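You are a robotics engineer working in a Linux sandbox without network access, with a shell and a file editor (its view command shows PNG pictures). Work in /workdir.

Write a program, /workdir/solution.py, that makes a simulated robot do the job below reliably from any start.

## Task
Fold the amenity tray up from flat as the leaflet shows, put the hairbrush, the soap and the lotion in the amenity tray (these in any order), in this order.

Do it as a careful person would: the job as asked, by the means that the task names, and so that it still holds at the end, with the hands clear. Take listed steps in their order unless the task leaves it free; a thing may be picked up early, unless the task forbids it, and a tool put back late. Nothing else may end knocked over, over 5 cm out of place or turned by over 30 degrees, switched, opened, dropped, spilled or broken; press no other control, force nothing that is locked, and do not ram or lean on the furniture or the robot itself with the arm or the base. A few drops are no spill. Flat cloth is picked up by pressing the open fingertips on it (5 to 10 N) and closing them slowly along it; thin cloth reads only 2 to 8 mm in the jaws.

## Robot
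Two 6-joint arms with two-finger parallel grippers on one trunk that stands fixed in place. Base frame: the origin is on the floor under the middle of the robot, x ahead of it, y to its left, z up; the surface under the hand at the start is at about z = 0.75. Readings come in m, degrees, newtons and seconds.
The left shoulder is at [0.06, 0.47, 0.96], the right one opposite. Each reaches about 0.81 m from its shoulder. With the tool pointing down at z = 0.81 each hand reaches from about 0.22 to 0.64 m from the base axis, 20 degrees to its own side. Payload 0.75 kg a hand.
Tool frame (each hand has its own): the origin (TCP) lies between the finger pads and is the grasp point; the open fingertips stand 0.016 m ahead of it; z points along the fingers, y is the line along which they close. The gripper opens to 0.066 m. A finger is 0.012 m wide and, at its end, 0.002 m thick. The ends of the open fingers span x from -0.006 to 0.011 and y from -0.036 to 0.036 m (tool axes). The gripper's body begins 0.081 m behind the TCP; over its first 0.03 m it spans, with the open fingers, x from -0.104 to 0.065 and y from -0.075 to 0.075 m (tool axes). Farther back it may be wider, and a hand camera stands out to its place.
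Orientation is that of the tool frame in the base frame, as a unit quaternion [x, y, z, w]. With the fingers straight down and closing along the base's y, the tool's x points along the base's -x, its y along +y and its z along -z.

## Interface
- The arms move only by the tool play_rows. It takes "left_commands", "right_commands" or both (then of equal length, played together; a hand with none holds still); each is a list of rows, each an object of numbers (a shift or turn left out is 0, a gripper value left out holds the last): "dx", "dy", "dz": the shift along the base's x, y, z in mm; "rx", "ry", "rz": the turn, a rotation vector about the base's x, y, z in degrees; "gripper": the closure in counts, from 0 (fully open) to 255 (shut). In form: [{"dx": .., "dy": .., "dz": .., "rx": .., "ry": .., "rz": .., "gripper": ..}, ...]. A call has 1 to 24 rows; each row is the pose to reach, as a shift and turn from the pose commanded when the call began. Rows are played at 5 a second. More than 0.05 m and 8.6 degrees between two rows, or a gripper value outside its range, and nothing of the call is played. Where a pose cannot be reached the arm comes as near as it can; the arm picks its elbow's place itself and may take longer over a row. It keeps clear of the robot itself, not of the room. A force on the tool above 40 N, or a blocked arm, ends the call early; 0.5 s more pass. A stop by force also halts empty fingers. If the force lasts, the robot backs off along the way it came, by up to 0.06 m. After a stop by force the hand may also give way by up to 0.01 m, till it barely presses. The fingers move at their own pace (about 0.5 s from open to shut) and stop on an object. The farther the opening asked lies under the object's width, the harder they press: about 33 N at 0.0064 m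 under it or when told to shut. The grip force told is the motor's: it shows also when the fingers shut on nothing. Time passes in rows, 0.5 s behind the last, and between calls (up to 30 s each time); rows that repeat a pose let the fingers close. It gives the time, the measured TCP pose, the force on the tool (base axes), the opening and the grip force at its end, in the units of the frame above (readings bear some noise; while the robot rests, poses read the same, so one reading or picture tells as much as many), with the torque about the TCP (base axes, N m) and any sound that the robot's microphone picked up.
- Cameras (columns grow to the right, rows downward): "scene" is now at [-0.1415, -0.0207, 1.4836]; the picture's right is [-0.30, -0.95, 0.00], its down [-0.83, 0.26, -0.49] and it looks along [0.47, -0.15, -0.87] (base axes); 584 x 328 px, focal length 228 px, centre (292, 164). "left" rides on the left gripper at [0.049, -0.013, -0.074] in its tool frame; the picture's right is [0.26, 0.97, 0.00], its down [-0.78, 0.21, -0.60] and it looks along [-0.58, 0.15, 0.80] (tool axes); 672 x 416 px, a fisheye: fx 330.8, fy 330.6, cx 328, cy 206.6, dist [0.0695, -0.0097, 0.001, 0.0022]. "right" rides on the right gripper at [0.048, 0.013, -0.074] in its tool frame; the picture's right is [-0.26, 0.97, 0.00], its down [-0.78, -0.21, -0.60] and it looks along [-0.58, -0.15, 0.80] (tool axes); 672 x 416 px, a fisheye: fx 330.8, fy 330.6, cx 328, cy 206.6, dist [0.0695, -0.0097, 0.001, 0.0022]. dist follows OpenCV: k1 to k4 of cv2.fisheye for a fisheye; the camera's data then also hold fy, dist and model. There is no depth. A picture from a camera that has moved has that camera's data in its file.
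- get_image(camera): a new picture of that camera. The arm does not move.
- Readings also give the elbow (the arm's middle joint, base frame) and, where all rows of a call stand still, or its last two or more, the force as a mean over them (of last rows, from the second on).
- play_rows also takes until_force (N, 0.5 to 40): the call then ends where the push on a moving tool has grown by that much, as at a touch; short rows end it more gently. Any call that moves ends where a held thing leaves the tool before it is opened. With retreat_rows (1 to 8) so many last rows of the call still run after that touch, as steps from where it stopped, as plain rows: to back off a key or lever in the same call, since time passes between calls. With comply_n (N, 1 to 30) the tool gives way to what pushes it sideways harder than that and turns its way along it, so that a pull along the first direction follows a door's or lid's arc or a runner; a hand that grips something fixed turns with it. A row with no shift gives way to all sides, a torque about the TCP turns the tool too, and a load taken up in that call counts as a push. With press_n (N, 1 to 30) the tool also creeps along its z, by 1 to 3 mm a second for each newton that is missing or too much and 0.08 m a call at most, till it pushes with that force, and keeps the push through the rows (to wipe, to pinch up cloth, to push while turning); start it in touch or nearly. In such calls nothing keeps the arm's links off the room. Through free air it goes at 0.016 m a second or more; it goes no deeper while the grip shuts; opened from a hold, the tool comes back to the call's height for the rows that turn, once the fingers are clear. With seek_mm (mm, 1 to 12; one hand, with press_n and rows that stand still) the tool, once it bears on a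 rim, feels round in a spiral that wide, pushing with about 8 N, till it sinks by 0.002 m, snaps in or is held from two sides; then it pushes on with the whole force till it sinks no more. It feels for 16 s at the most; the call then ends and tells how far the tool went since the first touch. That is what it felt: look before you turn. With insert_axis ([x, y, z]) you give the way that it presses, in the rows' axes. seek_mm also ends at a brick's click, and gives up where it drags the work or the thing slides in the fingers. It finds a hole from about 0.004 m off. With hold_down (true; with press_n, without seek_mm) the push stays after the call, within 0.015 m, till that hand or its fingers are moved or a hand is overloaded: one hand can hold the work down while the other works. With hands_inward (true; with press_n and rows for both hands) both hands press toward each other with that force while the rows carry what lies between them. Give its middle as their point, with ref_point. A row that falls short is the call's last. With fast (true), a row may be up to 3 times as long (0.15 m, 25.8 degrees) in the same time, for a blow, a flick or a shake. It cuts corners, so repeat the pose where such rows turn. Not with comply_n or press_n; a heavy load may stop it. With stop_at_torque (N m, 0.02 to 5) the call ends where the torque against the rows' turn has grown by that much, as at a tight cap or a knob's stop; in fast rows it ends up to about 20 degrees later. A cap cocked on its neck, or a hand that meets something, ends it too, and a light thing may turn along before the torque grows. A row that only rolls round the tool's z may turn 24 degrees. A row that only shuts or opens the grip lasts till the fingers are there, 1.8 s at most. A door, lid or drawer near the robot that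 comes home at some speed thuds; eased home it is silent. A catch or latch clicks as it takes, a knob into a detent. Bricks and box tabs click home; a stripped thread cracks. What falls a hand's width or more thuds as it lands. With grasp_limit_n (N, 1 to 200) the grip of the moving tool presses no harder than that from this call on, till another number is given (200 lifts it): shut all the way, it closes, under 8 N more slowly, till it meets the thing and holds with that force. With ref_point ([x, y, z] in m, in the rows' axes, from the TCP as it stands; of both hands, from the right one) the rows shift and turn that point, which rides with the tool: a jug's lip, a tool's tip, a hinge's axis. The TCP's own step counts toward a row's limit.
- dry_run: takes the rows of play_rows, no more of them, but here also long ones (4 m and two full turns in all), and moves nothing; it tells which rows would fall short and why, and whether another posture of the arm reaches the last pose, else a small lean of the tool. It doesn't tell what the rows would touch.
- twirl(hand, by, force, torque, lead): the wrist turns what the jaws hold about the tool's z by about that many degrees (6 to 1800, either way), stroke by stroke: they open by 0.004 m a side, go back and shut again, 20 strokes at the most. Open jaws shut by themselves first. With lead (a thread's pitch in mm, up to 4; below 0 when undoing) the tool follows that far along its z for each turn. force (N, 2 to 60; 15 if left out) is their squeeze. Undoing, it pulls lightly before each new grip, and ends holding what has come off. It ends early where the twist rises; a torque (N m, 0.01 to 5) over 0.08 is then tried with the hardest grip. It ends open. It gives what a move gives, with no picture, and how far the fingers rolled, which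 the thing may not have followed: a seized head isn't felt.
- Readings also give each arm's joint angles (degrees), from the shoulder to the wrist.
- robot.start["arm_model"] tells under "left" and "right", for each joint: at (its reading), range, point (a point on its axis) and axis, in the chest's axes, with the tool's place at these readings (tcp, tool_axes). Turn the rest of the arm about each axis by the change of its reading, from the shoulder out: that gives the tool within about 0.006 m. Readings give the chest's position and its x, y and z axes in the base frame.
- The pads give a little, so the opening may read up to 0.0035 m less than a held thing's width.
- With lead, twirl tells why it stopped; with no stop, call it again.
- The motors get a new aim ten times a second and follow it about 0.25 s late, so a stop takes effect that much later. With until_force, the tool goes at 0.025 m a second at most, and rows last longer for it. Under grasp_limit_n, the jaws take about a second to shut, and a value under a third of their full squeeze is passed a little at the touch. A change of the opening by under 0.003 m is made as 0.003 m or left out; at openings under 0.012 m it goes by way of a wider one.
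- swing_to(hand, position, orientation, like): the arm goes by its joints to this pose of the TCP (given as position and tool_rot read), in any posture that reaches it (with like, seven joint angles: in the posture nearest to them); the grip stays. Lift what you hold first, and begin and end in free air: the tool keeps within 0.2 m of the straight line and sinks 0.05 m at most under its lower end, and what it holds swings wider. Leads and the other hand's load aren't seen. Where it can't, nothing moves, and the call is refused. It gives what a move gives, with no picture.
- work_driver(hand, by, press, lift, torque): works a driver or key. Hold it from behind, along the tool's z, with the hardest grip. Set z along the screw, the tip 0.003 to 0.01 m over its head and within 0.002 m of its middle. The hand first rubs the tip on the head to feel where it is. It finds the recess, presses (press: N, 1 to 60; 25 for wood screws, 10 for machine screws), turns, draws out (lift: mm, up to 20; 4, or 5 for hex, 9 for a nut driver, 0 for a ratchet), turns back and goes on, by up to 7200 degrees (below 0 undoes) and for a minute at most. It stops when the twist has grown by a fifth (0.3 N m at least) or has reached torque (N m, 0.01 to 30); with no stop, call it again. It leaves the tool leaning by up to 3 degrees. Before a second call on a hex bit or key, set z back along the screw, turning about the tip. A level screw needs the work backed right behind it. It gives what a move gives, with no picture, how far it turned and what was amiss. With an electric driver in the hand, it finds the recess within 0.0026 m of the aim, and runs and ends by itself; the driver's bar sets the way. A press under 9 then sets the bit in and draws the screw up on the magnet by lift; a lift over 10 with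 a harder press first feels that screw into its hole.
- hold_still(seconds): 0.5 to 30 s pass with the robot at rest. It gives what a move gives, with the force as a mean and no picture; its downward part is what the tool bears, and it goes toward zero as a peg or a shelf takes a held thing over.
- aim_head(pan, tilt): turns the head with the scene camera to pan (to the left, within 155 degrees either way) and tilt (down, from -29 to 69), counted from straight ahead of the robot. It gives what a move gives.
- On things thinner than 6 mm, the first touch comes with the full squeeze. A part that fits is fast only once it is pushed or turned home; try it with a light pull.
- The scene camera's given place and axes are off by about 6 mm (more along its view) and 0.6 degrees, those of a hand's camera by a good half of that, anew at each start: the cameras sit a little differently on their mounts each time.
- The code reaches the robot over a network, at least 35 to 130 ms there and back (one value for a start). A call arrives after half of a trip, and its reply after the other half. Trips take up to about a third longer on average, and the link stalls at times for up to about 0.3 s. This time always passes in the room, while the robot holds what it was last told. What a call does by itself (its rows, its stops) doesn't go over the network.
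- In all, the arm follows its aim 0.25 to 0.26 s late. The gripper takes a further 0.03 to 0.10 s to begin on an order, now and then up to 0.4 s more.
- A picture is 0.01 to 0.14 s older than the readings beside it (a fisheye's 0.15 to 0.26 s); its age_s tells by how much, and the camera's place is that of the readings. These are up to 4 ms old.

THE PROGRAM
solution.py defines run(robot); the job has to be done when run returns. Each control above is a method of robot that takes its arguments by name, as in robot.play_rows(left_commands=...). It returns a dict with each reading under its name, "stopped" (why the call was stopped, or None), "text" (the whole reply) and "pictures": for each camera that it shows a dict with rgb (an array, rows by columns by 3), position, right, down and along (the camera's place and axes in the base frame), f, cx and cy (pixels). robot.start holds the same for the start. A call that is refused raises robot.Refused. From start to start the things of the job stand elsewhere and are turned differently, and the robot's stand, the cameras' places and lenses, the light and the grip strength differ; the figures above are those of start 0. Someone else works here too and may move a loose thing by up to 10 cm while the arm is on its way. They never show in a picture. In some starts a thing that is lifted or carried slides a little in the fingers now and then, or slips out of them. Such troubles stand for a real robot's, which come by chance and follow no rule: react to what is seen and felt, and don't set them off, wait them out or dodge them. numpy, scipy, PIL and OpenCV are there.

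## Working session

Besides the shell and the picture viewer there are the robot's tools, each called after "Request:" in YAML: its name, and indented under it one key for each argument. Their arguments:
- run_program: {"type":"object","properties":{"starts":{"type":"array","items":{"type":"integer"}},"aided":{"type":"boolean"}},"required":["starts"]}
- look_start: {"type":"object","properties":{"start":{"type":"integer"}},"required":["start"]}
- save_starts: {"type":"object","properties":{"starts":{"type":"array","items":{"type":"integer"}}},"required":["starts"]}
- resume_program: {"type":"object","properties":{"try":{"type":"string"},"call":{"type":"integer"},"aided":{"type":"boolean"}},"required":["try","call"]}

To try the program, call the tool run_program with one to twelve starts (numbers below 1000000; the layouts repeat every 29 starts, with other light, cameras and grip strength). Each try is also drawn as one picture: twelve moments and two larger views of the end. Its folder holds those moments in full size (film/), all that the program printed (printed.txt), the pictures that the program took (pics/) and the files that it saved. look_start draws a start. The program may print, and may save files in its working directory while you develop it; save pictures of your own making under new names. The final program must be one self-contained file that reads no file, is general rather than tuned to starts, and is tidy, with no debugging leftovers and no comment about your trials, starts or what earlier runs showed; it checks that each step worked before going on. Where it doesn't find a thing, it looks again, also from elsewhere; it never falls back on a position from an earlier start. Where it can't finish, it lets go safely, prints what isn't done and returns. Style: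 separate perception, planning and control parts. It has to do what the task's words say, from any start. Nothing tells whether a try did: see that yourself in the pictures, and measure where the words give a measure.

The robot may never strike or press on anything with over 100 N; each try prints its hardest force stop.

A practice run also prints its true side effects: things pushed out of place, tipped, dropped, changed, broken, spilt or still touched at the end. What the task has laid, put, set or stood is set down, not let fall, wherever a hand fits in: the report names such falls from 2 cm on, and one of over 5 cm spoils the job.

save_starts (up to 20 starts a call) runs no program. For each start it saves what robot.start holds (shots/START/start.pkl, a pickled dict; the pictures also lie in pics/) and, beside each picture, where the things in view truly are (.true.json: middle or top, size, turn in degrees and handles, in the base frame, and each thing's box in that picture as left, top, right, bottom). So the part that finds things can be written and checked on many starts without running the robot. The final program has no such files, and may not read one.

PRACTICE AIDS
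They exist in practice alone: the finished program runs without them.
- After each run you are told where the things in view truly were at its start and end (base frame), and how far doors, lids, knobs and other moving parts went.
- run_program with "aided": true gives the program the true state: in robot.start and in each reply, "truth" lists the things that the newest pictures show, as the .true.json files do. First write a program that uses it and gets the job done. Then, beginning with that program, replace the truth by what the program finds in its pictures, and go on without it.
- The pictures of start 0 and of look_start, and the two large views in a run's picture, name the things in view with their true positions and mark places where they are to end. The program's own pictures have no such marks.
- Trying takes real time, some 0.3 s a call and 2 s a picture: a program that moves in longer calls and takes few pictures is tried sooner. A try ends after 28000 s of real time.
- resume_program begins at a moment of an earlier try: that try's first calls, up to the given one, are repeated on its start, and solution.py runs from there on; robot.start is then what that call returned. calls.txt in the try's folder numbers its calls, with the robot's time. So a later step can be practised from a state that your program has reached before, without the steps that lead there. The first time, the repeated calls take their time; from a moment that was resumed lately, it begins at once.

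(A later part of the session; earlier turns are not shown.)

```bash
cd /workdir; ls dev; wc -l dev/*.py; ls runs | tail -12
```

```text
aid.py
build.py
dry.py
e1.py
e2.py
old
p1_geometry.py
p2_tray.py
p3_perception.py
p4_planning.py
p5_control.py
p6_lookout.py
p7_folding.py
p9_run.py
prim.py
   138 dev/aid.py
     7 dev/build.py
    27 dev/dry.py
    12 dev/e1.py
    19 dev/e2.py
   284 dev/p1_geometry.py
   171 dev/p2_tray.py
   482 dev/p3_perception.py
   453 dev/p4_planning.py
   177 dev/p5_control.py
   121 dev/p6_lookout.py
   254 dev/p7_folding.py
    41 dev/p9_run.py
   228 dev/prim.py
  2414 total
072_start0
073_start0
074_start0
075_start0
076_start1
076_start13
076_start18
076_start2
076_start21
076_start25
076_start3
076_start9
```

```bash
cd /workdir; cat dev/p7_folding.py; cat dev/p9_run.py
```

```text
# ======================================================================================
# Folding
# ======================================================================================

WALLS = [("wall", side) for side in SIDES]
STANDING = 85.5


class Folder:
    """Folds the tray with the left hand, while the right one holds it down where that is needed."""

    def __init__(self, rig, lookout):
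        self.rig, self.lookout = rig, lookout
        self.worker, self.holder = rig.left, rig.right

    @property
    def scene(self):
        return self.lookout.scene

    @property
    def tray(self):
        return self.lookout.scene.tray

    def expect(self, folds):
        self.scene.tray = self.tray.with_folds(folds)

    def follow(self, waypoints, **options):
        """Moves the working hand along waypoints in the tray's frame."""
        self.rig.move(self.worker, *placed(self.tray.pose, waypoints), **options)

    def drag(self):
        """Slides the flat blank with the fingertips pressed on its floor."""
        press, shift = plan_drag(self.worker.chain, self.scene)
        self.lookout.fly(self.worker, press.raised(HOVER).pose, press.opening)
        self.lookout.confirm_tray(self.worker)
        there = press.pose.shifted(shift)
        self.rig.move(self.worker, press.raised(10))
        self.rig.move(self.worker, press, replace(press, push=-14 * Z), stride=5)
        self.rig.move(self.worker, Waypoint(there, push=-14 * Z), stride=12)
        self.rig.move(self.worker, Waypoint(there), Waypoint(there).raised(HOVER))
        self.scene.tray = self.tray.at(self.tray.pose.shifted(0.85 * shift))
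        self.lookout.sight_tray()

    def take_edge(self, jaw, angle, grip):
        """Sets the fingers across a crease and, with a grip, on the panel's edge; gives their anchor and tilt."""
        anchor, tilt = jaw.anchor(angle), np.interp(angle, (10, 25), (-2.5, 0))
        span = min(FULL_OPENING, jaw.span(anchor, tilt, angle) + (0 if grip else 3))
        self.lookout.hover(self.worker, jaw.at(anchor, tilt, FULL_OPENING, lift=HOVER))
        self.follow([jaw.at(anchor, tilt, FULL_OPENING, lift=8)])
        self.follow([jaw.at(anchor, tilt, FULL_OPENING, lift=0.7), *[jaw.at(anchor, tilt, span, lift=0.7)] * 2,
                     jaw.at(anchor, tilt, span, press=16)], stride=3.5)
        self.follow([jaw.at(anchor, tilt, span, press=26 if grip else 20)], stride=5)
        if grip:
            self.follow([jaw.at(anchor, tilt, span - 1, span - 15, press=26, grip=grip)], grasp_limit_n=float(grip))
            anchor += np.clip(self.worker.opening + 0.7 - span, -8, 2)
            felt, _ = jaw.stance(self.tray.pose.inverse() @ self.worker.pose, self.worker.opening)
            self.scene.tray = self.tray.at(self.tray.pose @ Pose(p=jaw.frame.R[:, 1] * np.clip(anchor - felt, -4, 4)))
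        return anchor, tilt

    def stroke(self, jaw, angle, profile_from, grip, dwell=0.0):
        """Works a panel up once; gives the angle that it was taken to."""
        anchor, tilt = self.take_edge(jaw, angle, grip)
        profile = profile_from(anchor, tilt)
        steps, reached = jaw.stroke(anchor, profile, grip), profile[-1][0]
        try:
            self.follow(steps, laden=bool(grip))
            if dwell and reached > 115 and self.worker.opening < steps[-1].opening + 14:
                self.rig.wait(dwell)
        except Setback:
            anchor, tilt = jaw.stance(self.tray.pose.inverse() @ self.worker.pose, self.worker.opening)
            profile, reached = [(tilt + 20, tilt)], angle
        self.rig.ease(self.worker, 8.0)
        self.follow(jaw.release(anchor, profile), stride=7)
        self.follow([jaw.at(anchor, 0, FULL_OPENING, lift=HOVER)])
        return reached

    def raise_walls(self):
        """Bends the long walls past upright, stroke by stroke, until they stay standing."""
        goals, misses = dict.fromkeys(SIDES, 150.0), 0
        for _ in range(24):
            side = min(SIDES, key=lambda side: self.tray.folds["wall", side])
            angle = max(0.0, self.tray.folds["wall", side])
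            if angle >= STANDING:
                return
            jaws = {s: wall_jaw(self.worker.chain, self.tray, s, self.scene.surroundings()) for s in SIDES}
            if not all(jaws.values()):
                self.drag()
                continue
            jaw, upright = jaws[side], self.tray.at(Pose())
            grip = np.interp(angle, (2, 12), (17, 7)) + 2 * (misses % 4) if angle <= HOOKED else 0.0
            reached = self.stroke(jaw, angle, lambda anchor, tilt: wall_profile(jaw, upright, side, anchor, tilt, goals[side]),
                                  grip, dwell=20)
            if reached > 140:
                goals[side] = min(goals[side] + 6, 164)
            self.expect({("wall", side): max(angle, 0.58 * reached - (0 if reached > 115 else 8))})
            ranges = {name: (0, 112) for name in WALLS}
            if reached > 125:
                ranges.update({("ear", end, side): (-84, 0) for end in SIDES})
            self.lookout.sight_tray(ranges)
            misses = misses + 1 if self.tray.folds["wall", side] < angle + 4 else 0
        raise Setback("the long walls do not stay up")

    def carry(self, arm, goals):
        """Takes the tray by a long wall and sets it down at the first of the goals that there is a way to."""
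        grip, poses = plan_carry(arm.chain, self.scene, goals)
        self.lookout.hover(arm, grip.raised(HOVER))
        self.rig.move(arm, *placed(self.tray.pose, [grip]), stride=15)
        self.pinch(arm, "a long wall", 0.8, 6.0)
        way = [Waypoint(pose @ grip.pose, 0.0) for pose in (self.tray.pose, *poses[1:])]
        try:
            self.rig.move(arm, *(waypoint.raised(4) for waypoint in way), way[-1], laden=True)
        finally:
            held = arm.pose @ grip.pose.inverse()
            self.scene.tray = self.tray.at(Pose.level(*held.p[:2], TABLE, held.yaw))
        self.rig.grip(arm, grip.opening)
        self.rig.move(arm, arm.aim.raised(HOVER))

    def pinch(self, arm, what, thinnest, thickest):
        self.rig.grip(arm, 0.0, rows=4)
        if not thinnest < arm.opening < thickest:
            raise Setback(f"the fingers did not close on {what}")

    def lift_flap(self):
        """Creases the end's flap a little, so that a fingertip fits under its edge."""
        for grip in (11.0, 14.0, 9.0, 17.0):
            if self.tray.folds["inner", 1] > 5:
                return
            self.stroke(FLAP_JAW, 0.0, lambda anchor, tilt: FLAP_JAW.profile(anchor, 0.0, tilt, 31, 0), grip)
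            self.lookout.sight_tray({("inner", 1): (0, 42)})
        raise Setback("the end's flap does not come up")

    def hold_down(self, holds):
        """Presses the floor down with the other hand, while the working one watches from above the flap."""
        keys = plan_hold(self.holder.chain, self.tray.pose, holds, self.scene.surroundings(), margin=0.0)
        if not keys:
            raise Setback("the tray cannot be held where it lies")
        hold, above = placed(self.tray.pose.inverse(), keys)
        self.lookout.fly(self.worker, self.tray.pose @ WATCH.pose)
        self.lookout.fly(self.holder, self.tray.pose @ above.pose, 0.0)
        self.lookout.confirm_tray(self.worker)
        self.rig.move(self.holder, *placed(self.tray.pose, [hold.raised(10)]), stride=15)
        self.rig.move(self.holder, *placed(self.tray.pose, [hold.raised(0), hold]), stride=5)

    def let_go(self):
        """Draws the holding hand out of the tray."""
        self.rig.move(self.holder, self.holder.aim.raised(0), stride=10)
        self.rig.move(self.holder, *plan_retreat(self.holder.chain, self.holder.aim.pose), stride=12)

    def fold_ear(self, side):
        """Pinches an ear and bends it so far in that it stays across the end."""
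        angle = max(-45.0, self.tray.folds["ear", 1, side])
        grip = ear_grip(side, angle, FULL_OPENING)
        self.lookout.hover(self.worker, grip.raised(HOVER))
        self.follow([grip], stride=15)
        self.pinch(self.worker, "an ear", 0.8, 6.0)
        self.follow(ear_swing(side, angle, 146))
        self.rig.wait(12)
        self.follow(ear_swing(side, 146, 95))
        self.expect({("ear", 1, side): 82.0})
        self.rig.grip(self.worker, 25.0)
        self.follow([ear_grip(side, 95, 25.0).raised(HOVER)])

    def raise_flap(self):
        approach, slide, lift, bend, leave = raising_pass()
        self.lookout.fly(self.worker, self.tray.pose @ approach[0].pose, approach[0].opening)
        for waypoints, stride in ((approach, 20), (slide, 5), (lift, 7), (bend, 5)):
            self.follow(waypoints, stride=stride)
        self.rig.wait(6)
        self.expect(end_folds(1, 52.0, 57.0, 11.0))
        self.follow(leave, stride=10)

    def roll_flap(self):
        """Rolls the raised flap over the ears, till it lies flat against them."""
        approach, roll, pinch = rolling_pass()
        self.lookout.fly(self.worker, self.tray.pose @ approach[0].pose, approach[0].opening)
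        self.follow(approach)
        self.follow(roll + pinch, stride=6)
        if self.worker.opening > 13:
            self.follow([seating_grip(14)], stride=2)
        self.follow([seating_grip()], stride=3)
        self.pinch(self.worker, "the three layers of the end wall", 7.0, 11.5)
        self.expect(end_folds(1, 90.0, 75.0, 105.0))

    def seat_flap(self):
        """Draws the flap down by rocking the pinched wall, at need with an eased grip, till the tabs click home."""
        for lean, grip in ((-5, FULL_GRIP), (-8, 8.0), (-11, 8.0), (-12, 16.0)):
            if self.rig.heard_click:
                break
            for limit in (2.0, 3.0, 4.0) if grip < FULL_GRIP else ():
                self.follow([seating_grip()] * 4, grasp_limit_n=limit)
            self.follow([seating_grip(lean / 2, press=4), *[seating_grip(lean, press=4)] * 2, seating_grip()],
                        stride=2, grasp_limit_n=grip)
        if not self.rig.heard_click:
            raise Setback("the end's tabs do not click into their slots")

    def press_ridge(self):
        """Presses the end wall's top level, which drives the tabs fully home."""
        self.lookout.fly(self.worker, self.tray.pose @ ridge_press(RIM_HEIGHT + 40).pose, ridge_press().opening)
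        self.follow([ridge_press(RIM_HEIGHT + 8)])
        self.follow([ridge_press(), ridge_press(press=20)], stride=3)
        self.follow([ridge_press(), ridge_press(RIM_HEIGHT + 40)])
        self.expect({**end_folds(1, 90.0, 90.0, 90.0), **{("ear", 1, side): 90.0 for side in SIDES}})

    def roll_end(self):
        """Folds the end at the tray's +x until its tabs click, going on from whatever state it is in."""
        holds = holding_poses(self.tray)
        flat = self.tray.folds["outer", 1] < 35
        self.place_for_work(holds)
        if flat:
            self.lift_flap()
            self.place_for_work(holds)
        self.hold_down(holds)
        if flat:
            for side in SIDES:
                if self.tray.folds["ear", 1, side] < 68:
                    self.fold_ear(side)
            self.raise_flap()
        self.roll_flap()
        self.seat_flap()
        self.let_go()
        self.rig.grip(self.worker, 30.0, grasp_limit_n=FULL_GRIP)
        self.follow([seating_grip(opening=30.0).raised(HOVER)])
        self.lookout.rest(self.holder)

    def begin_end(self):
        """Turns the tray's frame so that the end to be closed next, the nearer one to its work place, is at +x."""
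        if self.tray.folds["outer", 1] > 45 or (self.tray.folds["outer", -1] < 45 and abs(wrap(self.tray.pose.yaw - 80)) > 90):
            self.scene.tray = self.tray.reversed()
        self.rig.heard_click = False

    def review_end(self):
        ranges = {**dict.fromkeys(WALLS, (63, 112)), **{("ear", 1, side): (-84, 98) for side in SIDES},
                  **end_folds(1, (0, 91), (0, 98), (0, 112))}
        self.lookout.sight_tray(None if self.rig.heard_click else ranges)

    def close_end(self):
        if not self.rig.heard_click:
            self.roll_end()
        self.press_ridge()
        self.lookout.sight_tray({("outer", 1): (0, 91)})
        if self.tray.folds["outer", 1] < 78:
            self.rig.heard_click = False
            raise Setback("the end has sprung open")
        self.expect({("outer", 1): 90.0})

    def place_for_work(self, holds):
        chains = self.worker.chain, self.holder.chain
        for _ in range(3):
            if workable(*chains, self.tray.pose, holds, self.scene.surroundings(), 3.0):
                return
            self.carry(self.worker, work_poses(*chains, self.scene, holds))
            self.lookout.sight_tray({name: (70, 112) for name in WALLS})
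        raise Setback("the tray cannot be placed where both hands reach it")


# ======================================================================================
# The job
# ======================================================================================

class Job:
    """Takes the steps in their order, and takes a step again, after a fresh look, where it goes amiss."""

    def __init__(self, robot):
        self.rig = Rig(robot)
        self.lookout = Lookout(self.rig)
        self.folder = Folder(self.rig, self.lookout)

    def persist(self, step, look_again, tries):
        for attempt in range(tries):
            try:
                if attempt:
                    self.withdraw()
                    look_again()
                return step()
            except Setback:
                if attempt == tries - 1:
                    raise

    def withdraw(self):
        """Lets go and takes both hands out of the work."""
        for arm, _ in itertools.product(self.rig.arms, range(3)):
            if arm.pose.p[2] < TABLE + 100:
                with contextlib.suppress(Setback):
                    self.rig.back_off(arm)

    def measure(self):
        self.persist(self.lookout.calibrate, lambda: None, 4)

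    def raise_walls(self):
        self.persist(self.folder.raise_walls, lambda: self.lookout.sight_tray(ANY_FOLDS), 5)

    def close_end(self):
        self.folder.begin_end()
        self.persist(self.folder.close_end, self.folder.review_end, 6)
```

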